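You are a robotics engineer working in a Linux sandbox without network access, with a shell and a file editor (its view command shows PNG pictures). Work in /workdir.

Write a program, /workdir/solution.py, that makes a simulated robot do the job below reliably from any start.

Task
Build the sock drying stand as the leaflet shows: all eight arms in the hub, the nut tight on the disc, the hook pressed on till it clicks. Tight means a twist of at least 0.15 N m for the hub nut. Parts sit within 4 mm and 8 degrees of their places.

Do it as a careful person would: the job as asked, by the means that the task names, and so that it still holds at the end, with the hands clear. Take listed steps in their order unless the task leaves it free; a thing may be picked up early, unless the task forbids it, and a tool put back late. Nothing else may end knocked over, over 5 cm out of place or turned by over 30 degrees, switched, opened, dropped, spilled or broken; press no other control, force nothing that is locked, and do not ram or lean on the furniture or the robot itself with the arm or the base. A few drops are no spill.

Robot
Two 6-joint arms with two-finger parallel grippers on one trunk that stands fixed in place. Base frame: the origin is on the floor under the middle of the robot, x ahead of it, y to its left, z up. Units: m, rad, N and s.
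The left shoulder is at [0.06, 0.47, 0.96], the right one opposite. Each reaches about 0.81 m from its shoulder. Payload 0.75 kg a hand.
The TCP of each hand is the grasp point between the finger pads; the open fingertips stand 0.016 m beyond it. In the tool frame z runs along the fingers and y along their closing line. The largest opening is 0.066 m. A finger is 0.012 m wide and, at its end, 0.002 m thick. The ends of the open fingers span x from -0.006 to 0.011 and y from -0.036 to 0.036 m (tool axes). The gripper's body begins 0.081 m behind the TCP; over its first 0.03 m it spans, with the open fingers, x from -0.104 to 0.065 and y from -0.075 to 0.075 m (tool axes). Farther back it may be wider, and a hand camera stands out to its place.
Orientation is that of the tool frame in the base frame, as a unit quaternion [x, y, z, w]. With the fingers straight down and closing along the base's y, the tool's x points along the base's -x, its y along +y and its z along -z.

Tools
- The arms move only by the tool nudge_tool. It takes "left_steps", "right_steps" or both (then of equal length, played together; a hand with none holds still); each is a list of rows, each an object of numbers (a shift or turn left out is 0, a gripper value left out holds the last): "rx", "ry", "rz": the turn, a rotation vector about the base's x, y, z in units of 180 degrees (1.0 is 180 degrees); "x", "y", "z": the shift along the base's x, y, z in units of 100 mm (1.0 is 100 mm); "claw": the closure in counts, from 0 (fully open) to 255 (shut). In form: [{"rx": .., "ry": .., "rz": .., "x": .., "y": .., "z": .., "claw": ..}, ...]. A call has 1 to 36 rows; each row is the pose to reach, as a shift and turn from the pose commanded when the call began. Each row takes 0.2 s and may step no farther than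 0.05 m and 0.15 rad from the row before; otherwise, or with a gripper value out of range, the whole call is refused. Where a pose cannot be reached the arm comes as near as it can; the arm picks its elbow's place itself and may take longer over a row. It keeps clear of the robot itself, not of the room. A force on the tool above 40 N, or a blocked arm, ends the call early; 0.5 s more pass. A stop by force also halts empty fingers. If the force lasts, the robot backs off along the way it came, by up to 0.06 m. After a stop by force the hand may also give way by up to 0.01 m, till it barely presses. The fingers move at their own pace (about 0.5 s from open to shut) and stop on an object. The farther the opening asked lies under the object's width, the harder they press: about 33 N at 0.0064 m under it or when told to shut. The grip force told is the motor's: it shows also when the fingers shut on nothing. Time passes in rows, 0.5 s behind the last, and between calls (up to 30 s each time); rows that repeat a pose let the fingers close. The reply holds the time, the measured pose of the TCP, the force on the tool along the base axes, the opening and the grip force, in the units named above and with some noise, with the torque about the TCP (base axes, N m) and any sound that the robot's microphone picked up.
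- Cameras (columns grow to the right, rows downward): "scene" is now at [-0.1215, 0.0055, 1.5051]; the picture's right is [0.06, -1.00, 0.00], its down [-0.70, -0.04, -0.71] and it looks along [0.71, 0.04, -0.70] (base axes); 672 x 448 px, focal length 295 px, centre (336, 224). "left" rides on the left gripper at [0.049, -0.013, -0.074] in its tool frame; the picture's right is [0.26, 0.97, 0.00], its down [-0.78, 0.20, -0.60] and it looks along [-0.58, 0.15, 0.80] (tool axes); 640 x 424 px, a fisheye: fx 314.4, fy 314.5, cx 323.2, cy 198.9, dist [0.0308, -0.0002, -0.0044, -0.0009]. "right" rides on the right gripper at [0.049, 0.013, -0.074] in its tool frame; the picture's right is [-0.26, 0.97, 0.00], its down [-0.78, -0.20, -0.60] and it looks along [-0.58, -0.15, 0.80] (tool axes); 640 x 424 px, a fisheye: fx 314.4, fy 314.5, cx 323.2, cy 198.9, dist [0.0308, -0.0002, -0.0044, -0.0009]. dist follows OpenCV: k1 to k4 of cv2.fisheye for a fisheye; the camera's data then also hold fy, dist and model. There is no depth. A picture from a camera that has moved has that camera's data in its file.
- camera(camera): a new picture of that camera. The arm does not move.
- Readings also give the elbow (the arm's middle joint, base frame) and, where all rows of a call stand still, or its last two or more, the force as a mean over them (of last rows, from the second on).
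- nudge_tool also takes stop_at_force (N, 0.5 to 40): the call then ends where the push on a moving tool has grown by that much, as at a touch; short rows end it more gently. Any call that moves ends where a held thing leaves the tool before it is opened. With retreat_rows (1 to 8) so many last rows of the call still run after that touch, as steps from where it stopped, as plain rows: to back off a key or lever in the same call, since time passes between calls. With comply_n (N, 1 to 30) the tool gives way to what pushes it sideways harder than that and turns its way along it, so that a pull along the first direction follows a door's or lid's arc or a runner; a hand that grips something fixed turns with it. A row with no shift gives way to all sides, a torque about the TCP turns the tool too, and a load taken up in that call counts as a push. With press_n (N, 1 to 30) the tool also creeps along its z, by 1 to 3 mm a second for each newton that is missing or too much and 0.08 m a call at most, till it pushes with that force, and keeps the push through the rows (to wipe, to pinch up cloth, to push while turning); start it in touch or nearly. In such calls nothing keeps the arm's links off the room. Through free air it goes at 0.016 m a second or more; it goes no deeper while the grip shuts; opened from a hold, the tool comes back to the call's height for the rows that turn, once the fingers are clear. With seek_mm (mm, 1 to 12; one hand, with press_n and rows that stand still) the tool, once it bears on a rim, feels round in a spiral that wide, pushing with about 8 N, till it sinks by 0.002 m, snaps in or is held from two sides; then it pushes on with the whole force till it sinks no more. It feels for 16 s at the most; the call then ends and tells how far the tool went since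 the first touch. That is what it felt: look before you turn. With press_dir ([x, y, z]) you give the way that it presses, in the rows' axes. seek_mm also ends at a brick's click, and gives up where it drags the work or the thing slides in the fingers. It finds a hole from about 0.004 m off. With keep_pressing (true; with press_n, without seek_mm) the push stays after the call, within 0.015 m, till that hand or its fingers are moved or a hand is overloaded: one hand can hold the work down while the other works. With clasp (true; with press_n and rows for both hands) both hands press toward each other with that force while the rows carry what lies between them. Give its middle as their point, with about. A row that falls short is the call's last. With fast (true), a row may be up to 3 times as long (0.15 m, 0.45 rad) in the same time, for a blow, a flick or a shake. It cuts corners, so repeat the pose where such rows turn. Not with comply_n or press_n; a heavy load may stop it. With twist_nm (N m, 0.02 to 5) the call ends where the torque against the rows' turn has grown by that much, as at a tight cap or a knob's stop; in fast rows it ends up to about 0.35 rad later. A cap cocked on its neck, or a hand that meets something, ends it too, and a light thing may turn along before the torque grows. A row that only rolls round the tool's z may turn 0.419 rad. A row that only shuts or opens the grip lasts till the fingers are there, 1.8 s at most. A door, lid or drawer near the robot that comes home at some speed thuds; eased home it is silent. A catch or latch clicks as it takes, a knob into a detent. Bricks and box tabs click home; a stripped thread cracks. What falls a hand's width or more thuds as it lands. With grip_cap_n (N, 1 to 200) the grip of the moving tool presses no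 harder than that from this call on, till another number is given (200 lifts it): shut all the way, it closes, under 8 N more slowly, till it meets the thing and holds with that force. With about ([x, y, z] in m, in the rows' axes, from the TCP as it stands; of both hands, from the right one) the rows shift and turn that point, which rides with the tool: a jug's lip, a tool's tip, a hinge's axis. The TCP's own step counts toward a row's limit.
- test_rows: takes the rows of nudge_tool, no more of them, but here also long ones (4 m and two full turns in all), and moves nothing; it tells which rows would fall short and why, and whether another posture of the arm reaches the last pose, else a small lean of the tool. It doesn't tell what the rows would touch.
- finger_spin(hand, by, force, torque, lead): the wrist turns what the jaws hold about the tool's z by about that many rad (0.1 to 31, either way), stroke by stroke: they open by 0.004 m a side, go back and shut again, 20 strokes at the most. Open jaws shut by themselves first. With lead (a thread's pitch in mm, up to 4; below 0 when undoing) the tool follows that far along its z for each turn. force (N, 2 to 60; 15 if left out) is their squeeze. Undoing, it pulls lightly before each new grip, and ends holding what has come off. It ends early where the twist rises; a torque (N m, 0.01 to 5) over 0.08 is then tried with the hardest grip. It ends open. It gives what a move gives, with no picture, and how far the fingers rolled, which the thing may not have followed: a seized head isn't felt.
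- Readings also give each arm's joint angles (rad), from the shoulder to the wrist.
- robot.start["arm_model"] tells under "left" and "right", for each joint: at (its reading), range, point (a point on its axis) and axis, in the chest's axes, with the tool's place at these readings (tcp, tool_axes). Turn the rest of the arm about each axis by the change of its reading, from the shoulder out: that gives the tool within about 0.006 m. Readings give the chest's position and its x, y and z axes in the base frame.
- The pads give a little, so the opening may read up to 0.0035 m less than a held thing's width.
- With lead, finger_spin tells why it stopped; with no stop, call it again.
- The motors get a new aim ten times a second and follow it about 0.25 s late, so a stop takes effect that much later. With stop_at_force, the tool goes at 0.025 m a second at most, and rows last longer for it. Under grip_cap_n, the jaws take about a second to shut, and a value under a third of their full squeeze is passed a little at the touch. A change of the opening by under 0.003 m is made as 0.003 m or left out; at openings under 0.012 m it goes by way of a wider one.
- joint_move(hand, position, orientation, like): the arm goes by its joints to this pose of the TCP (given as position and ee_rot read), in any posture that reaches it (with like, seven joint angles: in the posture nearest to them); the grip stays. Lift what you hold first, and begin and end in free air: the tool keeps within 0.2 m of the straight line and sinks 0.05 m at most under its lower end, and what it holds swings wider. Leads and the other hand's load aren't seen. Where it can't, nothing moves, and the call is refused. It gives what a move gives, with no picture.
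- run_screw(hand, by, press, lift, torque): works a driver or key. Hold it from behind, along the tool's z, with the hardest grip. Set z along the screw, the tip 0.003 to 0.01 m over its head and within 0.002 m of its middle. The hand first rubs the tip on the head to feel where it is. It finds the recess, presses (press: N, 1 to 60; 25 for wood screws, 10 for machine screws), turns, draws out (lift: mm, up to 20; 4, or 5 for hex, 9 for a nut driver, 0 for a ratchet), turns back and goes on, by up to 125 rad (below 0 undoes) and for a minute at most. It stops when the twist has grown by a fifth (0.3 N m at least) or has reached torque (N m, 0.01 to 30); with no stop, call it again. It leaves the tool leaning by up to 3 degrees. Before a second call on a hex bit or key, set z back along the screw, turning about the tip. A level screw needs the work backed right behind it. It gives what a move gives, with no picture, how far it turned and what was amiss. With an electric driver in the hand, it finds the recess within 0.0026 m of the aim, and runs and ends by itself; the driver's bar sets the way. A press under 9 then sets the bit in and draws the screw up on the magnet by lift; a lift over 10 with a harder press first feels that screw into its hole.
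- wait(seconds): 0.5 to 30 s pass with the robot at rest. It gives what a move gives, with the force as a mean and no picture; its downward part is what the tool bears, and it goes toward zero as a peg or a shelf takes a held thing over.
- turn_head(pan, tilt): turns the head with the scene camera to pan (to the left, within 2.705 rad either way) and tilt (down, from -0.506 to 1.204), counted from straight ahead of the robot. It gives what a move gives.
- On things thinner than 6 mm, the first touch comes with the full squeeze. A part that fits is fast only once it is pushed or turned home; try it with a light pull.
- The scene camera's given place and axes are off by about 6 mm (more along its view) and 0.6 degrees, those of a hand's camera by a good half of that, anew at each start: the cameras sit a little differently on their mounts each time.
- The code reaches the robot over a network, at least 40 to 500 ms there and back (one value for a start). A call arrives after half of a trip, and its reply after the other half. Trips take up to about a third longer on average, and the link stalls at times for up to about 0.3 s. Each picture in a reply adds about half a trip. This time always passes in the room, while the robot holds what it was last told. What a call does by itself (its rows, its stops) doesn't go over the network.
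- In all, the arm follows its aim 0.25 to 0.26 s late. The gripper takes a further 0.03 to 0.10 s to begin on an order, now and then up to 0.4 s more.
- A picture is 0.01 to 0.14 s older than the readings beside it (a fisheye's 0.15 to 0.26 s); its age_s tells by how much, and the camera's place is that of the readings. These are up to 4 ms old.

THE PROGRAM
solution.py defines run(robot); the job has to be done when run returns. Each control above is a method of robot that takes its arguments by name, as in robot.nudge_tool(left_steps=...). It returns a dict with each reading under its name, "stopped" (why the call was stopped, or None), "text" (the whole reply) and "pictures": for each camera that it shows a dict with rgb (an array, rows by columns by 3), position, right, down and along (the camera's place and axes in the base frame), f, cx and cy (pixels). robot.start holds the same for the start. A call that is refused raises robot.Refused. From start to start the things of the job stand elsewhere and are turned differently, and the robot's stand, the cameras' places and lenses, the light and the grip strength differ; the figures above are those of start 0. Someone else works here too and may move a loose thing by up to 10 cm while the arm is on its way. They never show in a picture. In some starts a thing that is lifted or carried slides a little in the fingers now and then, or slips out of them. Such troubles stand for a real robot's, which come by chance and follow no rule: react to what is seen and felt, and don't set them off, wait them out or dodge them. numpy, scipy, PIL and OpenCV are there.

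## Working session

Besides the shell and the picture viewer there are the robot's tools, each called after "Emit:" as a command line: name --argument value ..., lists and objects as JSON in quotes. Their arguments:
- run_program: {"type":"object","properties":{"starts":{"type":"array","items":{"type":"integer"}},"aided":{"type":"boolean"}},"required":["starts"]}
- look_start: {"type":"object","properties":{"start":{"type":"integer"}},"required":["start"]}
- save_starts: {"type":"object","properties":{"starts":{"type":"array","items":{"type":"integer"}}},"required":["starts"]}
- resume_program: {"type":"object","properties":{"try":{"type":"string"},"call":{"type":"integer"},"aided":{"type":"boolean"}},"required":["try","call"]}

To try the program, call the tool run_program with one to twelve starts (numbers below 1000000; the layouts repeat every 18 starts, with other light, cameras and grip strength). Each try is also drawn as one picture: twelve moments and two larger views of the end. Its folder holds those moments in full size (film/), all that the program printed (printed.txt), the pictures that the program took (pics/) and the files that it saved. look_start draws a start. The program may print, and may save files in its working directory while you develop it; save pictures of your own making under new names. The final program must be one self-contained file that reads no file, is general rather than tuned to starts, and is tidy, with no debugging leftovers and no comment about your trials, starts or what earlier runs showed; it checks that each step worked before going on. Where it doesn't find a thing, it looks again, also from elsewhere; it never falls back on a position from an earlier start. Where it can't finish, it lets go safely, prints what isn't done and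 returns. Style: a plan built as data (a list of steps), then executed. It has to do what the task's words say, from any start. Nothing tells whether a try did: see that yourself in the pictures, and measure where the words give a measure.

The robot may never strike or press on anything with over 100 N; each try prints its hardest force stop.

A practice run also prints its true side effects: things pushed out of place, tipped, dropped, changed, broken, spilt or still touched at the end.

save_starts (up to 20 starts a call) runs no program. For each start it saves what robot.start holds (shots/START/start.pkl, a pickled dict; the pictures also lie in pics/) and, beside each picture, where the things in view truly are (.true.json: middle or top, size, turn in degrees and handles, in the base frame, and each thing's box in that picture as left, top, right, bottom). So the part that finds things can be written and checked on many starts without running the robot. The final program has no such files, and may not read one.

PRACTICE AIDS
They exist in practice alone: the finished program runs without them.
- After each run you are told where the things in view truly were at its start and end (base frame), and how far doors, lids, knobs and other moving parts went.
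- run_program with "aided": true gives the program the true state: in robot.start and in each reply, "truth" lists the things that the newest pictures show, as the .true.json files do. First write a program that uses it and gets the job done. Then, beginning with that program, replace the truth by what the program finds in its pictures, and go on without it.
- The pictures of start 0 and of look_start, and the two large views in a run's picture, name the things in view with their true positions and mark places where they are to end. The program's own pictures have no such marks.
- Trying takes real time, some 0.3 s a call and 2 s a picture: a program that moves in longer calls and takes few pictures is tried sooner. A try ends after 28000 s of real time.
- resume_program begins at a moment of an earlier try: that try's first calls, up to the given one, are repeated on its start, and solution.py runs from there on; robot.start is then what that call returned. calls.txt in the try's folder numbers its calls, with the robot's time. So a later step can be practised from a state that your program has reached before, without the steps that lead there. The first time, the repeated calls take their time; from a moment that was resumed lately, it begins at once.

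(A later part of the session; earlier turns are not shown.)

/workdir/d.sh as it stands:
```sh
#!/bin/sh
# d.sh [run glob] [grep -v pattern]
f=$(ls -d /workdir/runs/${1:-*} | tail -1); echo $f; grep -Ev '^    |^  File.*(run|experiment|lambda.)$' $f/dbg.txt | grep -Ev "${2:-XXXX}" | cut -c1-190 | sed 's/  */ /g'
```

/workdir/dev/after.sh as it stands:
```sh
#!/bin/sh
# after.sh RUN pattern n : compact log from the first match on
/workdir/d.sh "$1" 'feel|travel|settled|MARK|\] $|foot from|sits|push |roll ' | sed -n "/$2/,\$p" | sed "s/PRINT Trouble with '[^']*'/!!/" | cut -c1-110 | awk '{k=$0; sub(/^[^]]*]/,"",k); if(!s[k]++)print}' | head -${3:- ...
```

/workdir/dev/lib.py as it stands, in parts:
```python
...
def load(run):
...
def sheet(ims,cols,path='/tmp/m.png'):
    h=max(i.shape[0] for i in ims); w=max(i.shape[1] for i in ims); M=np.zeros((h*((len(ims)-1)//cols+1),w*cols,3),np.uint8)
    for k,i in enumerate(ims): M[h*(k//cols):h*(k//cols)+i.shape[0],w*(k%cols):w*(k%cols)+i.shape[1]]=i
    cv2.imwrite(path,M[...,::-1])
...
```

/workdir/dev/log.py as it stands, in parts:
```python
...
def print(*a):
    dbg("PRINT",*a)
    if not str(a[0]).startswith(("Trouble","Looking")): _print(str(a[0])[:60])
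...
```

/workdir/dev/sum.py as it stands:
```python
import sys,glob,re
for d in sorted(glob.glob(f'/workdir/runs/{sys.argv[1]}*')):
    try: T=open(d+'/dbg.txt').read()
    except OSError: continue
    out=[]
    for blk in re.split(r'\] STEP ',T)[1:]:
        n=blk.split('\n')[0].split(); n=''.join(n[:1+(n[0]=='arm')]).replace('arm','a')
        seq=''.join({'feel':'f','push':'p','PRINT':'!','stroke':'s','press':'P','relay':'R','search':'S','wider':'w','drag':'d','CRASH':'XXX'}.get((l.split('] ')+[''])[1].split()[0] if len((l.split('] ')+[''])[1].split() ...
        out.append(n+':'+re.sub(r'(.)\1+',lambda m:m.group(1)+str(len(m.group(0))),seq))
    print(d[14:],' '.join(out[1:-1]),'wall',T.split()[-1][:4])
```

Emit:
run_program --starts '[38,39,41,42,43,44,47]' --aided true

```text
start 38: the program ran to its end; ended at 1144 s after 658 calls; force stops 0; side effects: none; picture: runs/033_start38/film.png
truly, at the start (base frame, m): sock stand foot middle [0.437, -0.096, 0.77], turned 158.0 degrees; square pole middle [0.483, -0.408, 0.823], turned -96.0 degrees; sock stand hub middle [0.562, -0.318, 0.788], turned -78.0 degrees; peg arm middle [0.33, 0.186, 0.784], turned -70.0 degrees; peg arm middle [0.364, 0.198, 0.784], turned -70.0 degrees; peg arm middle [0.398, 0.21, 0.784], turned -70.0 degrees; peg arm middle [0.432, 0.222, 0.784], turned -70.0 degrees; peg arm middle [0.466, 0.234, 0.784], turned -70.0 degrees; peg arm middle [0.5, 0.246, 0.784], turned -70.0 degrees; peg arm middle [0.534, 0.259, 0.784], turned -70.0 degrees; peg arm middle [0.568, 0.271, 0.784], turned -70.0 degrees; locking disc middle [0.558, -0.417, 0.745], turned -85.0 degrees; hub nut middle [0.398, -0.346, 0.762], turned 164.0 degrees; sock stand hook middle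 [0.244, -0.402, 0.746], turned 21.0 degrees; arm board middle [0.45, 0.224, 0.771], turned -70.0 degrees; hub board middle [0.398, -0.354, 0.754], turned -96.0 degrees
truly, at the end (base frame, m): sock stand foot middle [0.305, -0.019, 0.77], turned 147.0 degrees; square pole middle [0.305, -0.019, 0.831], turned -33.0 degrees; sock stand hub middle [0.305, -0.019, 0.916], turned -33.0 degrees; peg arm middle [0.225, -0.034, 0.912], turned -170.0 degrees; peg arm middle [0.29, 0.061, 0.912], turned 100.0 degrees; peg arm middle [0.239, 0.027, 0.912], turned 145.0 degrees; peg arm middle [0.32, -0.1, 0.912], turned -80.0 degrees; peg arm middle [0.386, -0.005, 0.912], turned 9.0 degrees; peg arm middle [0.259, -0.086, 0.912], turned -125.0 degrees; peg arm middle [0.352, 0.047, 0.912], turned 55.0 degrees; peg arm middle [0.373, -0.065, 0.912], turned -35.0 degrees; locking disc middle [0.306, -0.019, 0.949], turned 43.0 degrees; hub nut middle [0.305, -0.019, 0.968], turned -94.0 degrees; sock stand hook middle [0.305, -0.019, 1.004], turned 99.0 degrees; hub board middle [0.395, -0.354, 0.754], turned -97.0 degrees
The stand is built.

start 39: the program ran to its end; ended at 1542 s after 924 calls; force stops 0; side effects: none; picture: runs/033_start39/film.png
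truly, at the start (base frame, m): sock stand foot middle [0.413, 0.037, 0.779], turned -129.0 degrees; square pole middle [0.583, -0.352, 0.831], turned -96.0 degrees; sock stand hub middle [0.541, -0.244, 0.805], turned -114.0 degrees; peg arm middle [0.313, 0.339, 0.792], turned -100.0 degrees; peg arm middle [0.348, 0.333, 0.792], turned -100.0 degrees; peg arm middle [0.384, 0.327, 0.792], turned -100.0 degrees; peg arm middle [0.419, 0.321, 0.792], turned -100.0 degrees; peg arm middle [0.455, 0.315, 0.792], turned -100.0 degrees; peg arm middle [0.49, 0.309, 0.792], turned -100.0 degrees; peg arm middle [0.526, 0.303, 0.792], turned -100.0 degrees; peg arm middle [0.561, 0.297, 0.792], turned -100.0 degrees; locking disc middle [0.318, -0.307, 0.753], turned 67.0 degrees; hub nut middle [0.487, -0.322, 0.771], turned 17.0 degrees; sock stand hook middle [0.353, -0.395, 0.755], turned -130.0 degrees; arm board middle [0.436, 0.314, 0.779], turned -100.0 degrees
truly, at the end (base frame, m): sock stand foot middle [0.335, 0.031, 0.779], turned -134.0 degrees; square pole middle [0.336, 0.031, 0.839], turned -134.0 degrees; sock stand hub middle [0.335, 0.031, 0.925], turned -43.0 degrees; peg arm middle [0.335, -0.05, 0.92], turned -91.0 degrees; peg arm middle [0.278, 0.089, 0.92], turned 134.0 degrees; peg arm middle [0.278, -0.026, 0.92], turned -136.0 degrees; peg arm middle [0.393, -0.027, 0.92], turned -46.0 degrees; peg arm middle [0.393, 0.089, 0.92], turned 45.0 degrees; peg arm middle [0.254, 0.03, 0.92], turned -180.0 degrees; peg arm middle [0.417, 0.032, 0.92], turned 0.0 degrees; peg arm middle [0.335, 0.113, 0.92], turned 90.0 degrees; locking disc middle [0.335, 0.031, 0.957], turned -36.0 degrees; hub nut middle [0.335, 0.031, 0.977], turned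 -90.0 degrees; sock stand hook middle [0.335, 0.031, 1.012], turned -159.0 degrees; arm board middle [0.432, 0.315, 0.779], turned -99.0 degrees
The arm has slipped.
The arm has slipped.
The arm has slipped.
The arm has slipped.
The arm has slipped.
The arm has slipped.
The stand is built.

start 41: the program ran to its end; ended at 1127 s after 677 calls; force stops 0; side effects: none; picture: runs/033_start41/film.png
truly, at the start (base frame, m): sock stand foot middle [0.409, 0.17, 0.774], turned 23.0 degrees; square pole middle [0.453, -0.13, 0.827], turned -70.0 degrees; sock stand hub middle [0.538, -0.067, 0.792], turned 47.0 degrees; peg arm middle [0.233, 0.452, 0.788], turned -82.0 degrees; peg arm middle [0.269, 0.457, 0.788], turned -82.0 degrees; peg arm middle [0.304, 0.462, 0.788], turned -82.0 degrees; peg arm middle [0.34, 0.468, 0.788], turned -82.0 degrees; peg arm middle [0.375, 0.473, 0.788], turned -82.0 degrees; peg arm middle [0.411, 0.478, 0.788], turned -82.0 degrees; peg arm middle [0.447, 0.483, 0.788], turned -82.0 degrees; peg arm middle [0.482, 0.489, 0.788], turned -82.0 degrees; locking disc middle [0.359, -0.121, 0.757], turned -139.0 degrees; hub nut middle [0.25, -0.243, 0.76], turned 100.0 degrees; sock stand hook middle [0.286, -0.167, 0.758], turned 71.0 degrees; hub board middle [0.353, -0.118, 0.758], turned -70.0 degrees; arm board middle [0.358, 0.466, 0.775], turned -82.0 degrees
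truly, at the end (base frame, m): sock stand foot middle [0.409, 0.17, 0.774], turned 23.0 degrees; square pole middle [0.409, 0.17, 0.835], turned 23.0 degrees; sock stand hub middle [0.409, 0.17, 0.92], turned 113.0 degrees; peg arm middle [0.378, 0.244, 0.916], turned 112.0 degrees; peg arm middle [0.333, 0.14, 0.916], turned -159.0 degrees; peg arm middle [0.335, 0.203, 0.916], turned 155.0 degrees; peg arm middle [0.484, 0.139, 0.916], turned -22.0 degrees; peg arm middle [0.378, 0.094, 0.916], turned -113.0 degrees; peg arm middle [0.44, 0.245, 0.916], turned 68.0 degrees; peg arm middle [0.44, 0.094, 0.916], turned -68.0 degrees; peg arm middle [0.485, 0.2, 0.916], turned 22.0 degrees; locking disc middle [0.409, 0.169, 0.953], turned -176.0 degrees; hub nut middle [0.409, 0.17, 0.972], turned 173.0 degrees; sock stand hook middle [0.409, 0.17, 1.008], turned 159.0 degrees; arm board middle [0.355, 0.466, 0.775], turned -81.0 degrees
The stand is built.

start 42: the program ran to its end; ended at 3264 s after 1468 calls; force stops 0; side effects: none; picture: runs/033_start42/film.png
truly, at the start (base frame, m): sock stand foot middle [0.571, -0.045, 0.767], turned -135.0 degrees; square pole middle [0.638, -0.423, 0.82], turned -77.0 degrees; sock stand hub middle [0.615, -0.351, 0.794], turned -104.0 degrees; peg arm middle [0.417, 0.183, 0.781], turned -80.0 degrees; peg arm middle [0.452, 0.189, 0.781], turned -80.0 degrees; peg arm middle [0.488, 0.195, 0.781], turned -80.0 degrees; peg arm middle [0.523, 0.202, 0.781], turned -80.0 degrees; peg arm middle [0.559, 0.208, 0.781], turned -80.0 degrees; peg arm middle [0.594, 0.214, 0.781], turned -80.0 degrees; peg arm middle [0.63, 0.22, 0.781], turned -80.0 degrees; peg arm middle [0.665, 0.227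, 0.781], turned -80.0 degrees; locking disc middle [0.468, -0.353, 0.75], turned 155.0 degrees; hub nut middle [0.369, -0.394, 0.751], turned -21.0 degrees; sock stand hook middle [0.54, -0.337, 0.752], turned 108.0 degrees; hub board middle [0.54, -0.399, 0.751], turned -77.0 degrees; arm board middle [0.542, 0.201, 0.768], turned -80.0 degrees
truly, at the end (base frame, m): sock stand foot middle [0.394, -0.033, 0.767], turned -101.0 degrees; square pole middle [0.394, -0.033, 0.828], turned -12.0 degrees; sock stand hub middle [0.394, -0.033, 0.914], turned 77.0 degrees; peg arm middle [0.325, -0.075, 0.909], turned -149.0 degrees; peg arm middle [0.347, 0.033, 0.909], turned 127.0 degrees; peg arm middle [0.411, 0.047, 0.909], turned 78.0 degrees; peg arm middle [0.315, -0.015, 0.909], turned 167.0 degrees; peg arm middle [0.431, -0.105, 0.909], turned -65.0 degrees; peg arm middle [0.376, -0.112, 0.909], turned -104.0 degrees; peg arm middle [0.463, 0.012, 0.909], turned 33.0 degrees; peg arm middle [0.474, -0.052, 0.909], turned -14.0 degrees; locking disc middle [0.395, -0.033, 0.946], turned 54.0 degrees; hub nut middle [0.394, -0.033, 0.965], turned -159.0 degrees; sock stand hook middle [0.54, -0.337, 0.752], turned 108.0 degrees
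The nut has slipped.
Not done: nut tight on the disc; hook pressed on till it cli

start 43: the program ran to its end; ended at 1098 s after 658 calls; force stops 0; side effects: none; picture: runs/033_start43/film.png
truly, at the start (base frame, m): sock stand foot middle [0.359, 0.138, 0.779], turned -25.0 degrees; square pole middle [0.54, -0.213, 0.832], turned -85.0 degrees; sock stand hub middle [0.546, -0.106, 0.805], turned -34.0 degrees; peg arm middle [0.236, 0.462, 0.793], turned -108.0 degrees; peg arm middle [0.27, 0.45, 0.793], turned -108.0 degrees; peg arm middle [0.304, 0.439, 0.793], turned -108.0 degrees; peg arm middle [0.338, 0.428, 0.793], turned -108.0 degrees; peg arm middle [0.372, 0.416, 0.793], turned -108.0 degrees; peg arm middle [0.406, 0.405, 0.793], turned -108.0 degrees; peg arm middle [0.441, 0.394, 0.793], turned -108.0 degrees; peg arm middle [0.475, 0.382, 0.793], turned -108.0 degrees; locking disc middle [0.432, -0.243, 0.762], turned -21.0 degrees; hub nut middle [0.248, -0.184, 0.763], turned -63.0 degrees; sock stand hook middle [0.34, -0.23, 0.763], turned -135.0 degrees; arm board middle [0.354, 0.418, 0.78], turned -108.0 degrees; hub board middle [0.446, -0.176, 0.763], turned -85.0 degrees
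truly, at the end (base frame, m): sock stand foot middle [0.323, 0.097, 0.779], turned -33.0 degrees; square pole middle [0.323, 0.097, 0.84], turned -123.0 degrees; sock stand hub middle [0.323, 0.097, 0.925], turned 57.0 degrees; peg arm middle [0.308, 0.177, 0.921], turned 101.0 degrees; peg arm middle [0.403, 0.112, 0.921], turned 11.0 degrees; peg arm middle [0.243, 0.081, 0.921], turned -169.0 degrees; peg arm middle [0.338, 0.017, 0.921], turned -79.0 degrees; peg arm middle [0.391, 0.052, 0.921], turned -34.0 degrees; peg arm middle [0.278, 0.03, 0.921], turned -124.0 degrees; peg arm middle [0.255, 0.142, 0.921], turned 146.0 degrees; peg arm middle [0.369, 0.164, 0.921], turned 55.0 degrees; locking disc middle [0.324, 0.098, 0.958], turned -89.0 degrees; hub nut middle [0.323, 0.097, 0.977], turned 77.0 degrees; sock stand hook middle [0.323, 0.097, 1.013], turned -173.0 degrees; arm board middle [0.349, 0.418, 0.78], turned -108.0 degrees
The stand is built.

start 44: the program ran to its end; ended at 1121 s after 680 calls; force stops 0; side effects: none; picture: runs/033_start44/film.png
truly, at the start (base frame, m): sock stand foot middle [0.477, -0.001, 0.772], turned 12.0 degrees; square pole middle [0.594, -0.331, 0.824], turned -91.0 degrees; sock stand hub middle [0.606, -0.225, 0.798], turned -43.0 degrees; peg arm middle [0.375, 0.337, 0.785], turned -89.0 degrees; peg arm middle [0.411, 0.338, 0.785], turned -89.0 degrees; peg arm middle [0.447, 0.338, 0.785], turned -89.0 degrees; peg arm middle [0.483, 0.338, 0.785], turned -89.0 degrees; peg arm middle [0.519, 0.339, 0.785], turned -89.0 degrees; peg arm middle [0.555, 0.339, 0.785], turned -89.0 degrees; peg arm middle [0.591, 0.34, 0.785], turned -89.0 degrees; peg arm middle [0.627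, 0.34, 0.785], turned -89.0 degrees; locking disc middle [0.358, -0.246, 0.75], turned 30.0 degrees; hub nut middle [0.536, -0.297, 0.764], turned 83.0 degrees; sock stand hook middle [0.48, -0.265, 0.756], turned -47.0 degrees; arm board middle [0.502, 0.334, 0.772], turned -89.0 degrees; hub board middle [0.505, -0.285, 0.755], turned -91.0 degrees
truly, at the end (base frame, m): sock stand foot middle [0.395, 0.064, 0.772], turned 22.0 degrees; square pole middle [0.395, 0.064, 0.832], turned -158.0 degrees; sock stand hub middle [0.395, 0.064, 0.918], turned -67.0 degrees; peg arm middle [0.365, 0.14, 0.913], turned 112.0 degrees; peg arm middle [0.32, 0.034, 0.913], turned -159.0 degrees; peg arm middle [0.426, -0.011, 0.913], turned -68.0 degrees; peg arm middle [0.471, 0.095, 0.913], turned 22.0 degrees; peg arm middle [0.362, -0.01, 0.913], turned -114.0 degrees; peg arm middle [0.32, 0.096, 0.913], turned 157.0 degrees; peg arm middle [0.427, 0.139, 0.913], turned 67.0 degrees; peg arm middle [0.47, 0.031, 0.913], turned -24.0 degrees; locking disc middle [0.395, 0.064, 0.95], turned -15.0 degrees; hub nut middle [0.395, 0.064, 0.969], turned 0.0 degrees; sock stand hook middle [0.395, 0.064, 1.005], turned -179.0 degrees
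The stand is built.

start 47: the program ran to its end; ended at 1086 s after 657 calls; force stops 0; side effects: none; picture: runs/033_start47/film.png
truly, at the start (base frame, m): sock stand foot middle [0.486, 0.056, 0.773], turned 100.0 degrees; square pole middle [0.511, -0.359, 0.825], turned -88.0 degrees; sock stand hub middle [0.3, -0.486, 0.771], turned 165.0 degrees; peg arm middle [0.323, 0.284, 0.786], turned -81.0 degrees; peg arm middle [0.359, 0.29, 0.786], turned -81.0 degrees; peg arm middle [0.394, 0.295, 0.786], turned -81.0 degrees; peg arm middle [0.43, 0.301, 0.786], turned -81.0 degrees; peg arm middle [0.465, 0.307, 0.786], turned -81.0 degrees; peg arm middle [0.501, 0.313, 0.786], turned -81.0 degrees; peg arm middle [0.536, 0.319, 0.786], turned -81.0 degrees; peg arm middle [0.572, 0.325, 0.786], turned -81.0 degrees; locking disc middle [0.413, -0.279, 0.755], turned 35.0 degrees; hub nut middle [0.595, -0.289, 0.757], turned -44.0 degrees; sock stand hook middle [0.294, -0.29, 0.757], turned 3.0 degrees; arm board middle [0.448, 0.3, 0.773], turned -81.0 degrees; hub board middle [0.419, -0.317, 0.756], turned -88.0 degrees
truly, at the end (base frame, m): sock stand foot middle [0.351, 0.039, 0.773], turned 104.0 degrees; square pole middle [0.351, 0.039, 0.833], turned -76.0 degrees; sock stand hub middle [0.351, 0.039, 0.919], turned -76.0 degrees; peg arm middle [0.271, 0.021, 0.914], turned -168.0 degrees; peg arm middle [0.332, 0.118, 0.914], turned 103.0 degrees; peg arm middle [0.367, -0.041, 0.914], turned -79.0 degrees; peg arm middle [0.43, 0.057, 0.914], turned 13.0 degrees; peg arm middle [0.281, 0.082, 0.914], turned 148.0 degrees; peg arm middle [0.307, -0.03, 0.914], turned -123.0 degrees; peg arm middle [0.419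, -0.005, 0.914], turned -33.0 degrees; peg arm middle [0.394, 0.108, 0.914], turned 58.0 degrees; locking disc middle [0.351, 0.039, 0.951], turned -52.0 degrees; hub nut middle [0.351, 0.039, 0.97], turned -45.0 degrees; sock stand hook middle [0.35, 0.039, 1.006], turned -169.0 degrees
The stand is built.
```

```bash
cd /workdir; python3 dev/sum.py 033; dev/after.sh 033_start42 'STEP nut' 70
```

```text
033_start38 place:d5 pole:f5p3 hub:f2p3 order: a1:f6p a2:f6p2 a3:f2p a4:f3p2 a5:f4p2 a6:f2p a7:f3p2w a8:fp disc:f4p2 nut:f2s13 hook:Rwf2p2P8 wall 1837
033_start39 place:d2 pole:f2p6 hub:f3p2 order: a1:f3p2 a2:f2p2 a3:f3p a4:!2wS!2S!2S!2S!2S!2Swf6p2 a5:f6p a6:f4p2 a7:f2p2 a8:wf5p2 disc:f3p2 nut:f4pws13 hook:wf3p2P7 wall 2358
033_start41 place: pole:f4p4 hub:f3p2 order: a1:f2p a2:f2p a3:f4p2 a4:f16!f4p a5:wf6p2 a6:f3p a7:wf2p2 a8:f6p2 disc:wf2p2 nut:Rwf3ps13 hook:f2pP8 wall 1860
033_start42 place:d6 pole:wf6p3 hub:f2p4 order: a1:f6p a2:f3p a3:f2p a4:f3p2 a5:f5p2 a6:f2p2 a7:wf4p2w a8:f5p2 disc:w2f4p2 nut:wf2s24S18!S18!S18!S18!S18!S18!wSwSwS7wSwSwSw2!2S18!S18!S18!S18!S18! wall 4293
033_start43 place:d2 pole:f3p3 hub:wf3p3 order: a1:wf9p2 a2:f2p a3:wf3p a4:f7p2 a5:wf6p2 a6:f2p a7:f7p2 a8:f4p2 disc:wf3p nut:f3ws13 hook:f2pP7 wall 1776
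033_start44 place:d5 pole:f5p3 hub:f8p6 order: a1:f3p a2:f4p2 a3:f4p a4:f4p a5:f5p2 a6:f3p2 a7:f3p2 a8:wf5p2 disc:f5p2 nut:f4s13 hook:f4P5 wall 1774
033_start47 place:d4 pole:!wf3p3 hub:f2p3 order: a1:f2p a2:f4p a3:f3p2 a4:f3p2 a5:wf5p2w a6:f5p2 a7:f3p2 a8:wf4p disc:f3p2 nut:f3s13 hook:f2pP7 wall 1802
[460 v115 865s] STEP nut tight on the disc
[460 v115 865s] fetch nut (0.40868233707681856, 1, 10, [0, 2])
[460 v115 865s] grasp nut right lean 20 x up 0.34 skew 0 cost 0.2
[463 v116 879s] refit nut m 0.37 s 53 0.4 0.4 -0.2 3.2 9.1 0.8 
[470 v116 888s] shut 0.0291 33.1 -0.9 -0.5 0.1 -0.3 6.1 4.5
[475 v118 903s] wider m 0.46 s 113 0.2 1.7 -3.5 106.4 4.8 1.7
[475 v118 903s] refit nut m 0.46 s 113 0.2 1.7 -3.5 106.4 4.8 1.7 
[475 v118 903s] refit disc m 0.67 s 96 -0.0 -0.1 -0.2 0.4 0.1 -1.9 
[482 v121 918s] refit nut m 0.48 s 125 0.1 -0.0 -0.1 -1.3 -0.9 0.5 
[482 v121 918s] refit disc m 0.59 s 132 0.3 -0.1 0.4 0.8 1.9 -2.1 
[492 v123 929s] refit disc m 0.58 s 89 -0.5 0.7 -0.5 0.1 -0.3 0.9 
[492 v123 929s] refit nut m 0.45 s 95 -0.2 0.9 -0.6 8.0 3.4 0.2 
[492 v123 929s] grasp nut right lean 7 x up -0.04 skew 0 cost 0.0
[495 v124 944s] refit nut m 0.39 s 57 -1.3 0.6 0.6 6.7 1.9 5.6 
[511 v124 967s] stroke 0 16 0.10 0.05 0.0303
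[521 v124 983s] stroke 1 16 0.10 0.02 0.03
[531 v124 999s] stroke 2 16 0.10 0.04 0.0294
[541 v124 1015s] stroke 3 16 0.10 0.06 0.0291
[550 v124 1030s] stroke 4 16 0.10 0.06 0.0294
[560 v124 1046s] stroke 5 16 0.10 0.08 0.0291
[568 v124 1060s] stroke 6 16 0.10 0.08 0.03
[578 v124 1076s] stroke 7 16 0.10 0.06 0.0294
[587 v124 1090s] stroke 8 16 0.10 0.05 0.0294
[597 v124 1106s] stroke 9 16 0.10 0.04 0.0291
[606 v124 1121s] stroke 10 16 0.10 0.10 0.0294
[616 v124 1137s] stroke 11 16 0.10 0.10 0.0291
[626 v124 1153s] stroke 12 16 0.10 -0.03 0.0
[636 v124 1169s] stroke 13 16 0.10 -0.03 0.0
[649 v124 1188s] stroke 14 16 0.10 0.06 0.0297
[654 v124 1197s] touched [-1.6 -6.2 5.5]
[659 v124 1205s] stroke 15 16 0.10 -0.02 0.0
[663 v124 1212s] touched [-2.4 -6.4 -3.6]
[668 v124 1219s] stroke 16 16 0.10 0.02 0.0
[672 v124 1226s] touched [ 2. -2.2 6.2]
[677 v124 1234s] stroke 17 16 0.10 0.01 0.0
[681 v124 1241s] touched [ -4.2 -10.3 -5.9]
[686 v124 1249s] stroke 18 16 0.10 0.03 0.0
[690 v124 1256s] touched [-2.2 -7.2 4.7]
[695 v124 1264s] stroke 19 16 0.10 0.02 0.0
[698 v124 1270s] touched [ -6.8 -12.5 1.1]
[703 v124 1278s] stroke 20 16 0.10 0.00 0.0
[707 v124 1285s] touched [ 0.7 -0.6 0.1]
[712 v124 1293s] stroke 21 16 0.10 0.04 0.0
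[716 v124 1300s] touched [ -6.4 -13.7 0.6]
[721 v124 1308s] stroke 22 16 0.10 0.06 0.0
[724 v124 1314s] touched [ -5.5 -12.5 -1.5]
[729 v124 1322s] stroke 23 16 0.10 -0.01 0.0
[734 v125 1331s] refit disc m 0.11 s 10 -0.3 1.0 -0.8 -1.8 -0.5 -0.1 
[734 v125 1331s] refit nut m 0.18 s 20 1.2 3.6 2.3 -32.0 3.1 -1.2 
[740 v128 1349s] refit nut m 0.13 s 15 0.1 2.1 -0.4 -1.9 -6.4 -0.2 
[740 v128 1349s] search nut m 0.13 s 15 370.2 -8.4 949.7 0.00
[747 v131 1368s] refit nut m 0.13 s 19 -4.2 -5.1 1.4 94.0 -126.6 -0.4 
[747 v131 1368s] search nut m 0.00 s 0 370.2 -10.5 950.1 0.00
[761 v137 1409s] refit nut m 0.13 s 11 1.7 4.5 -13.2 -100.5 74.4 -1.7 
[768 v140 1427s] refit nut m 0.00 s 0 0.0 0.0 0.0 0.0 0.0 0.0 
[796 v152 1492s] refit nut m 0.12 s 8 -0.7 0.4 0.5 3.3 -0.3 0.1 
[796 v152 1492s] search nut m 0.21 s 10 606.7 -74.1 755.5 0.20
[796 v152 1492s] refit nut m 0.05 s 4 -0.1 0.3 -4.4 -27.3 11.9 -1.0 
[796 v152 1492s] !!: the nut is nowhere to be seen.
[802 v155 1519s] refit nut m 0.15 s 16 -2.7 1.1 -3.3 -106.4 -33.8 -1.9 
[809 v158 1537s] refit nut m 0.12 s 19 1.3 -0.9 1.9 3.6 7.3 -0.5 
[809 v158 1537s] search nut m 0.12 s 19 371.4 -11.4 952.0 0.00
[823 v164 1578s] refit nut m 0.12 s 14 2.1 -1.4 0.2 45.5 140.5 -3.2 
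[858 v179 1661s] refit nut m 0.15 s 9 -0.2 0.4 -0.7 -2.8 1.2 -0.0 
[858 v179 1661s] search nut m 0.17 s 11 604.0 -82.8 756.3 0.17
[858 v179 1661s] refit nut m 0.03 s 3 -0.1 0.4 -5.0 -67.4 2.9 -0.8 
[864 v182 1689s] refit nut m 0.13 s 14 -0.1 1.1 -0.3 -8.4 -6.4 1.0 
[864 v182 1689s] search nut m 0.13 s 14 370.1 -9.4 949.8 0.00
[871 v185 1707s] refit nut m 0.09 s 15 -0.6 0.8 -0.1 -4.4 -5.6 1.1 
[885 v191 1747s] refit nut m 0.11 s 11 1.5 -0.9 -2.1 -80.8 -105.5 2.0 
```

```bash
cd /workdir && grep -n "PRINT" runs/033_start39/dbg.txt | cut -c1-170; grep -n "PRINT" runs/033_start42/dbg.txt | cut -c1-170; cat dev/lib.py dev/fits.py
```

```text
199:[265 v75 488s] PRINT Trouble with 'arm 4 into the hub': the arm is not to be seen in the fingers.
202:[266 v75 489s] PRINT The arm has slipped.
225:[303 v81 552s] PRINT Trouble with 'arm 4 into the hub': the arm is not to be seen in the fingers.
228:[304 v81 554s] PRINT The arm has slipped.
253:[350 v89 625s] PRINT Trouble with 'arm 4 into the hub': the arm is not to be seen in the fingers.
256:[351 v89 627s] PRINT The arm has slipped.
281:[396 v97 698s] PRINT Trouble with 'arm 4 into the hub': the arm is not to be seen in the fingers.
284:[397 v97 699s] PRINT The arm has slipped.
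306:[438 v103 767s] PRINT Trouble with 'arm 4 into the hub': the arm is not to be seen in the fingers.
309:[439 v103 768s] PRINT The arm has slipped.
334:[483 v111 837s] PRINT Trouble with 'arm 4 into the hub': the arm is not to be seen in the fingers.
337:[484 v111 838s] PRINT The arm has slipped.
686:[924 v176 1542s] PRINT The stand is built.
633:[796 v152 1492s] PRINT Trouble with 'nut tight on the disc': the nut is nowhere to be seen.
707:[858 v179 1661s] PRINT Trouble with 'nut tight on the disc': the nut is nowhere to be seen.
781:[920 v206 1831s] PRINT Trouble with 'nut tight on the disc': the nut is nowhere to be seen.
855:[982 v233 2000s] PRINT Trouble with 'nut tight on the disc': the nut is nowhere to be seen.
929:[1044 v260 2168s] PRINT Trouble with 'nut tight on the disc': the nut is nowhere to be seen.
1003:[1106 v287 2335s] PRINT Trouble with 'nut tight on the disc': the nut is nowhere to be seen.
1087:[1182 v317 2543s] PRINT Trouble with 'nut tight on the disc': stopped in row 7 (right hand): the held thing left the tool; the commanded pose is now the measured one
1090:[1184 v317 2545s] PRINT The nut has slipped.
1156:[1240 v344 2670s] PRINT Trouble with 'nut tight on the disc': the nut is nowhere to be seen.
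1224:[1297 v371 2814s] PRINT Trouble with 'nut tight on the disc': the nut is nowhere to be seen.
1292:[1354 v398 2959s] PRINT Trouble with 'nut tight on the disc': the nut is nowhere to be seen.
1360:[1411 v425 3104s] PRINT Trouble with 'nut tight on the disc': the nut is nowhere to be seen.
1428:[1467 v452 3247s] PRINT Trouble with 'nut tight on the disc': the nut is nowhere to be seen.
1435:[1468 v452 3264s] PRINT Not done: nut tight on the disc; hook pressed on till it clicks
import glob,pickle,time,sys,json,os
for _f in sorted(glob.glob('/workdir/src/*.py')): exec(compile(open(_f).read(),_f,'exec'))
np.set_printoptions(precision=4, suppress=True, linewidth=180)
fmt=lambda v,k='%5.1f':' '.join(k%x for x in np.ravel(v))
def load(run):
    d=pickle.load(open(sorted(glob.glob(f'/workdir/runs/{run}/log.pkl'))[0],'rb')); V=[]
    for x in d['views']:
        v=View.__new__(View); v.__dict__.update(x); v.rgb=cv2.imdecode(np.frombuffer(x['rgb'],np.uint8),1); v.screens=[]; v.stray=0.002 if v.camera=='scene' else 0.0005
        for side,(T,w) in zip(('left','right'),v.hands):
            if side==v.camera:
                v.tool=v.pose@inverse(d['dump']['cal'][side][1]); v.screens+=[(s,U,0.0008) for s,U in hand_bodies(v.tool,w)[:2]]
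            else: v.screens+=[(s,U,0.002) for s,U in hand_bodies(T,w)]
        V.append(v)
    return d['log'],V,d['dump']
def sheet(ims,cols,path='/tmp/m.png'):
    h=max(i.shape[0] for i in ims); w=max(i.shape[1] for i in ims); M=np.zeros((h*((len(ims)-1)//cols+1),w*cols,3),np.uint8)
    for k,i in enumerate(ims): M[h*(k//cols):h*(k//cols)+i.shape[0],w*(k%cols):w*(k%cols)+i.shape[1]]=i
    cv2.imwrite(path,M[...,::-1])
def crop(v,p,size,out=480,up=UP):
    """pinhole look-at crop of width size (m) at point p; returns image and projector"""
    eye=v.pose[:3,3]; z=unit(p-eye); d=np.linalg.norm(p-eye)
    if abs(z@up)>0.995: up=-v.pose[:3,1]
    x=unit(np.cross(z,up)); y=np.cross(z,x)
    g=(np.arange(out)-(out-1)/2)/out*size
    P=p+g[None,:,None]*x+g[:,None,None]*y
    uv=v.project(P).astype(np.float32)
    im=cv2.remap(v.rgb,uv[...,0],uv[...,1],cv2.INTER_CUBIC)
    def pr(Q):
        L=(Q-eye)@np.c_[x,y,z]; return L[...,:2]/L[...,2:]*d/size*out+(out-1)/2
    return im,pr
def tr(V,name,i=0,k=31): return ([t for t in V[k].truth if t['name']==name] or [t for v in V for t in v.truth or [] if t['name']==name])[i]
def tp(t): return pose([*t['centre'][:2],t['foot_top_z'][0]])@turn('z',t['yaw']*DEG)
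def load_old(run):
    d=pickle.load(open(f'/workdir/runs/{run}/log.pkl','rb'))
    class R: start=d[0][2]; Refused=KeyError
    rig=Rig(R); V=[]
    if '17' in run:
        rig.arms['left'].calibrate(np.r_[32,-11,2.5,-60,41,15,-0.9,1.8,-2.4,7,-1,0,np.zeros(6)]*1e-3)
        rig.arms['right'].calibrate(np.r_[-2,-6,2,39,-25,-39,-3.8,0.1,4.2,3,3,-1,np.zeros(6)]*1e-3)
    for name,kw,rep,_ in d[1:]:
        if name=='camera':
            R.camera=lambda camera,rep=rep: rep
            v=rig.look(kw['camera']); v.truth=rep.get('truth'); v.n=len(V); v.hands=[(a.tool(),a.opening()) for a in rig.arms.values()]; V.append(v)
        elif 'left_position' in rep: rig.readings=rep
    return V
def overlay(v,shape,T,size=None,out=400,p=None,screens=(),label=''):
    c,r=shape.ball; p=apply(T,c) if p is None else p
    im,pr=crop(v,p,size or 2.2*r,out); P=Probe(shape,T,v,screens,4)
    if P.count:
        h,_=P.match(np.zeros(6),1.0)
        for q,hh in zip(pr(P.points),h): cv2.circle(im,tuple(int(x) for x in q*16),16,(0,0,255) if hh>0.3 else (255,0,0),-1,cv2.LINE_AA,4)
    cv2.putText(im,f'{v.n}{v.camera[0]} {label}',(5,20),0,0.6,(255,0,255),1); return im
def measure(build,par,free,sets,rounds=6,stray=0.0007):
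    """sets: list of [T, views]"""
    par=dict(par)
    for it in range(rounds):
        S=build(**par); Ds=[build(**{**par,k:par[k]+1e-4}).edges for k in free]; n=len(free); blur=[2,1.5,1.2,1,0.8,0.8,0.8,0.8][it]
        H=np.eye(n)/3.0**2; g=np.zeros(n); back=[]
        for s in sets:
            T,views=s[:2]; m=6+3*len(views); A=np.zeros((n+m,n+m)); b=np.zeros(n+m)
            A[n:,n:]=np.diag(np.r_[[0.01]*3,[0.05]*3,[stray]*(m-6)]**-2.)
            if len(s)==2: s.append(np.zeros((len(views),6)))
            b[n+6:]=-s[2][:,:3].ravel()/stray**2
            for k,v in enumerate(views):
                Tk=nudged(T,s[2][k]); P=Probe(S,Tk,v,(),8)
                if not P.count: continue
                h,miss=P.match(np.zeros(6),blur); eye=apply(inverse(Tk),v.pose[:3,3]); J=np.zeros((P.count,n+m)); o=outline(S.edges[P.samples],eye)
                for j,E in enumerate(Ds): J[:,j]=np.sum((outline(E[P.samples],eye)-o)@T[:3,:3].T*P.by_step[:,:3],1)*1e4
                J[:,n:n+6]=P.by_step; J[:,n+6+3*k:n+9+3*k]=P.by_step[:,:3]; w=P.weight*h/(h+0.25)/blur**2
                A+=J.T*w@J; b+=J.T*w@miss
            L=np.linalg.inv(A[n:,n:]); H+=A[:n,:n]-A[:n,n:]@L@A[n:,:n]; g+=b[:n]-A[:n,n:]@L@b[n:]; back.append((L@b[n:],L@A[n:,:n]))
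        d=np.linalg.solve(H,g)
        for k,x in zip(free,d): par[k]+=x
        for s,(u,W) in zip(sets,back):
            e=u-W@d; s[0]=nudged(s[0],e[:6]); s[2][:,:3]+=e[6:].reshape(-1,3)
    print('  '+'  '.join(f'{k}={par[k]:.2f}±{e:.2f}' for k,e in zip(free,np.sqrt(np.diag(np.linalg.inv(H))))))
    return par
def near(V,p,dmax=0.25):
    return sorted([v for v in V if np.linalg.norm(p-v.pose[:3,3])<dmax and v.shows(v.project(p),25) and not hidden(p[None],v.pose[:3,3],v.screens,0.004)[0]],key=lambda v:np.linalg.norm(p-v.pose[:3,3]))
import copy
def seen_from(v,T):
    w,back=copy.copy(v),inverse(T); w.pose=back@v.pose; w.screens=[(s,back@U,m) for s,U,m in v.screens]; return w
View.seen_from=seen_from
def dbg(*a):
    if VERBOSE: print(*a)
VERBOSE=True
def note(*a): return ''
def plot(sets,title='',size=(400,300),lines=False):
    im=np.full((size[1],size[0],3),255,np.uint8); A=np.vstack([np.c_[x,y] for x,y in sets if len(x)]); lo,hi=A.min(0),A.max(0); pad=(hi-lo)*0.08+1e-9; lo-=pad; hi+=pad
    P=lambda x,y:(int((x-lo[0])/(hi[0]-lo[0])*size[0]),int((hi[1]-y)/(hi[1]-lo[1])*size[1]))
    for d in (0,1):
        st=10**np.floor(np.log10((hi[d]-lo[d])/4)); st*=5 if (hi[d]-lo[d])/st>20 else 2 if (hi[d]-lo[d])/st>9 else 1
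        for v in np.arange(np.ceil(lo[d]/st),hi[d]/st)*st:
            a,b=(P(v,lo[1]),P(v,hi[1])) if d==0 else (P(lo[0],v),P(hi[0],v)); cv2.line(im,a,b,(220,220,220)); cv2.putText(im,'%g'%round(v,6),(a[0]+1,a[1]-3),0,0.35,(0,0,0))
    for (x,y),c in zip(sets,itertools.cycle([(255,0,0),(0,150,0),(0,0,255),(200,150,0),(200,0,200),(0,170,170),(0,0,0),(130,130,130)])):
        for p in zip(x,y): cv2.circle(im,P(*p),2,c,-1)
        if lines: cv2.polylines(im,[np.array([P(*p) for p in zip(x,y)])],False,c)
    cv2.putText(im,title,(40,14),0,0.5,(0,0,0)); return im
def world(run,mark='end',call=None):
    d=pickle.load(open(sorted(glob.glob(f'/workdir/runs/{run}*/log.pkl'))[0],'rb')); S=d['dump']['marks'][mark]
    class R: start=S['start']; Refused=KeyError
    w=Builder(R); w.rig.readings=S['readings']; w.rig.head_mount=S['head']; b=w.bench; b.height,b.rim=S['height'],S['rim']; b.table_edge=Shape([],S['edge'].astype(float))
    for t,e in zip(b.things,S['things']): t.__dict__.update(e); t.holder={'foot':FOOT,'arm board':RACK,'hub board':BOARD}.get(e['holder']) if 'holder' in e else FOOT if e['fitted'] or t.kind is FOOT else RACK if t.kind is PEG_ARM else None
    for a,e in zip(w.arms,S['arms']): a.__dict__.update(e); a.held=None if e['held'] is None else b.things[e['held']]
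    if call: w.rig.readings=next(c['r'] for c in d['log'][call-1::-1] if 'left_position' in c['r'])
    return w
# fits.py RUN size_mm kind local_z(mm or x,y,z) view...   overlays all stored fits
exec(open('/workdir/dev/lib.py').read())
L,V,D=load(sys.argv[1]+'*'); KINDS={k.name:k for k in list(globals().values()) if isinstance(k,Kind)}
size=float(sys.argv[2])*MM; p=np.array(eval(sys.argv[4]) if ',' in sys.argv[4] else (0,0,float(sys.argv[4])))*MM; ims=[]
for n in map(int,sys.argv[5:]):
    v=V[n]; F={k:v.pose@T for k,T,m in v.fits}
    if sys.argv[3] not in F: ims.append(cv2.resize(v.rgb,(400,265))); continue
    im,pr=crop(v,apply(F[sys.argv[3]],p),size,400)
    for k,T in F.items():
        P=Probe(KINDS[k].shape,T,v,[(KINDS[j].shape,U,0) for j,U in F.items() if j!=k],4)
        if P.count:
            for q,h in zip(pr(P.points),P.match(np.zeros(6),1.0)[0]): cv2.circle(im,tuple(int(x) for x in np.clip(q,-1e4,1e4)*16),16,(0,0,255) if h>0.3 else (255,0,0),-1,cv2.LINE_AA,4)
    cv2.putText(im,f'{n}{v.camera[0]}',(5,20),0,0.6,(255,0,255),1); ims.append(im)
sheet(ims,min(4,len(ims)))
```

```bash
cd /workdir && sed -n '/stroke 8 /,/stroke 15 /p' runs/033_start42/dbg.txt | cut -c1-140 | sed 's/  */ /g'; python3 - <<'E'
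exec(open('/workdir/dev/lib.py').read())
L,V,D=load('033_start42')
for n in (123,124,125,126,128):
    for t in V[n].truth or []:
        if t['name'] in ('sock stand foot','hub nut','locking disc','sock stand hub'): print(n,t['name'],t['centre'],t['yaw'],t['tilt'])
sheet([V[n].rgb for n in (124,125,126,127)],2)
E
```

```text
[587 v124 1090s] stroke 8 16 0.10 0.05 0.0294
[592 v124 1098s] settled 2 0.8 2.3 2.0 12.5 -10.6 -2.7 | trim 2 -6 -3 2 2 2
[594 v124 1101s] roll 4 0.06 0.4 -1.6 -1.7 0.0291 [ 0.3 -0.9 0.7]
[595 v124 1103s] roll 8 0.07 1.2 -2.0 -2.0 0.0291 [ 0.9 -2. 1. ]
[596 v124 1105s] roll 12 0.11 1.5 -2.4 -2.3 0.0291 [7.2 8.6 7.7]
[597 v124 1106s] roll 16 0.04 0.2 -2.5 -2.4 0.0291 [1.3 1. 2. ]
[597 v124 1106s] stroke 9 16 0.10 0.04 0.0291
[601 v124 1113s] settled 2 -0.0 -0.3 0.1 2.3 3.9 0.7 | trim 0 -7 -2 0 -0 3
[603 v124 1116s] roll 4 0.03 0.7 -0.2 0.2 0.0294 [4.6 4.7 0.6]
[604 v124 1118s] roll 8 0.09 2.8 -1.1 -0.1 0.0291 [ 9.4 11.8 3.2]
[605 v124 1120s] roll 12 0.09 1.8 -3.6 -0.5 0.0291 [6.6 7. 2.9]
[606 v124 1121s] roll 16 0.10 -0.1 -3.1 -0.5 0.0294 [5.3 6. 0.6]
[606 v124 1121s] stroke 10 16 0.10 0.10 0.0294
[611 v124 1129s] settled 2 0.4 0.1 1.1 6.3 -5.0 2.1 | trim -0 -3 7 0 -1 -1
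[613 v124 1132s] roll 4 0.07 -0.1 0.2 -1.6 0.0291 [ 0.2 -1.7 1.9]
[614 v124 1134s] roll 8 0.09 1.0 -1.1 -2.0 0.0291 [-4.8 -9.1 0.8]
[615 v124 1135s] roll 12 0.06 1.4 -2.3 -2.1 0.0291 [-0.8 -3.8 2.3]
[616 v124 1137s] roll 16 0.10 0.9 -1.7 -3.0 0.0291 [-0.7 -3.1 1.2]
[616 v124 1137s] stroke 11 16 0.10 0.10 0.0291
[621 v124 1145s] settled 2 3.3 -3.5 -5.8 -30.1 16.0 -11.0 | trim 34 26 7 17 4 -1
[623 v124 1148s] roll 4 -0.01 -22.0 10.0 -6.5 0.0 [-5.2 -9. -1.6]
[624 v124 1150s] roll 8 0.02 -22.1 9.7 -7.3 0.0 [ -6.5 -10.9 -1.3]
[625 v124 1152s] roll 12 0.03 -21.4 10.3 -6.8 0.0 [-1.7 -2.8 -0.6]
[626 v124 1153s] roll 16 -0.03 -21.5 9.8 -6.8 0.0 [-5.4 -9. -1.3]
[626 v124 1153s] stroke 12 16 0.10 -0.03 0.0
[631 v124 1161s] settled 2 2.6 -3.1 0.3 22.5 -13.1 -9.4 | trim -49 -10 1 -17 -1 4
[633 v124 1164s] roll 4 0.01 10.5 -6.7 0.6 0.0 [-12.3 -11.9 0.1]
[634 v124 1166s] roll 8 0.05 10.2 -5.1 0.5 0.0 [-1.5 2.9 5.8]
[635 v124 1168s] roll 12 0.02 10.1 -4.5 -0.0 0.0 [-4.6 -0.4 1. ]
[636 v124 1169s] roll 16 -0.03 10.3 -4.6 -1.1 0.0 [-5. -1.4 1. ]
[636 v124 1169s] stroke 13 16 0.10 -0.03 0.0
[641 v124 1177s] settled 2 0.5 -2.1 -1.8 -5.2 20.0 -4.2 | trim 20 -1 9 13 2 -1
[643 v124 1180s] roll 4 0.12 -0.0 4.1 3.8 0.0294 [9.3 7.8 3.1]
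[644 v124 1182s] roll 5 0.09 0.6 3.1 3.9 0.0294 [8.9 6.4 2.3]
[645 v124 1183s] roll 9 0.06 0.3 2.9 3.9 0.0294 [10.6 9.5 5.6]
[646 v124 1185s] roll 13 0.19 -3.6 2.2 3.3 0.0294 [4.9 1.7 0.1]
[647 v124 1186s] roll 14 0.16 -3.9 3.0 2.6 0.0294 [10.3 9.4 6.6]
[648 v124 1187s] roll 15 0.21 -4.1 2.5 2.6 0.0297 [4.5 0.6 1. ]
[649 v124 1188s] roll 16 0.06 -6.0 -0.2 1.6 0.0297 [ 3.4 -2.3 2.4]
[649 v124 1188s] stroke 14 16 0.10 0.06 0.0297
[654 v124 1197s] touched [-1.6 -6.2 5.5]
[654 v124 1197s] settled 2 1.3 -0.2 -4.9 3.7 7.3 0.5 | trim 20 -1 9 13 2 -1
[656 v124 1200s] roll 4 -0.02 -9.6 4.2 3.8 0.0 [-2.5 -4. 1.9]
[657 v124 1201s] roll 8 0.01 -10.0 5.5 1.4 0.0 [-6.1 -9.3 -1.8]
[658 v124 1203s] roll 12 -0.00 -9.5 7.3 1.7 0.0 [2.1 3.4 2.2]
[659 v124 1205s] roll 16 -0.02 -9.2 7.3 1.3 0.0 [1. 3.6 2.8]
[659 v124 1205s] stroke 15 16 0.10 -0.02 0.0
123 sock stand foot [0.371, -0.007, 0.767] -118.0 0
123 sock stand hub [0.371, -0.007, 0.914] 62.0 0
123 locking disc [0.372, -0.007, 0.947] 36.0 1
123 hub nut [0.371, -0.007, 0.973] -134.0 0
124 sock stand foot [0.371, -0.007, 0.767] -118.0 0
124 sock stand hub [0.371, -0.007, 0.914] 62.0 0
124 locking disc [0.372, -0.007, 0.947] 36.0 1
124 hub nut [0.371, -0.007, 0.973] -134.0 0
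125 sock stand foot [0.394, -0.005, 0.767] -106.0 0
125 sock stand hub [0.394, -0.005, 0.914] 74.0 0
125 locking disc [0.394, -0.005, 0.946] 51.0 0
125 hub nut [0.394, -0.005, 0.965] -163.0 0
126 sock stand foot [0.394, -0.005, 0.767] -106.0 0
126 sock stand hub [0.394, -0.005, 0.914] 74.0 0
126 locking disc [0.394, -0.005, 0.946] 51.0 0
126 hub nut [0.394, -0.005, 0.965] -163.0 0
128 sock stand foot [0.394, -0.005, 0.767] -106.0 0
128 sock stand hub [0.394, -0.005, 0.914] 74.0 0
128 locking disc [0.394, -0.005, 0.946] 51.0 0
128 hub nut [0.394, -0.005, 0.965] -163.0 0
```

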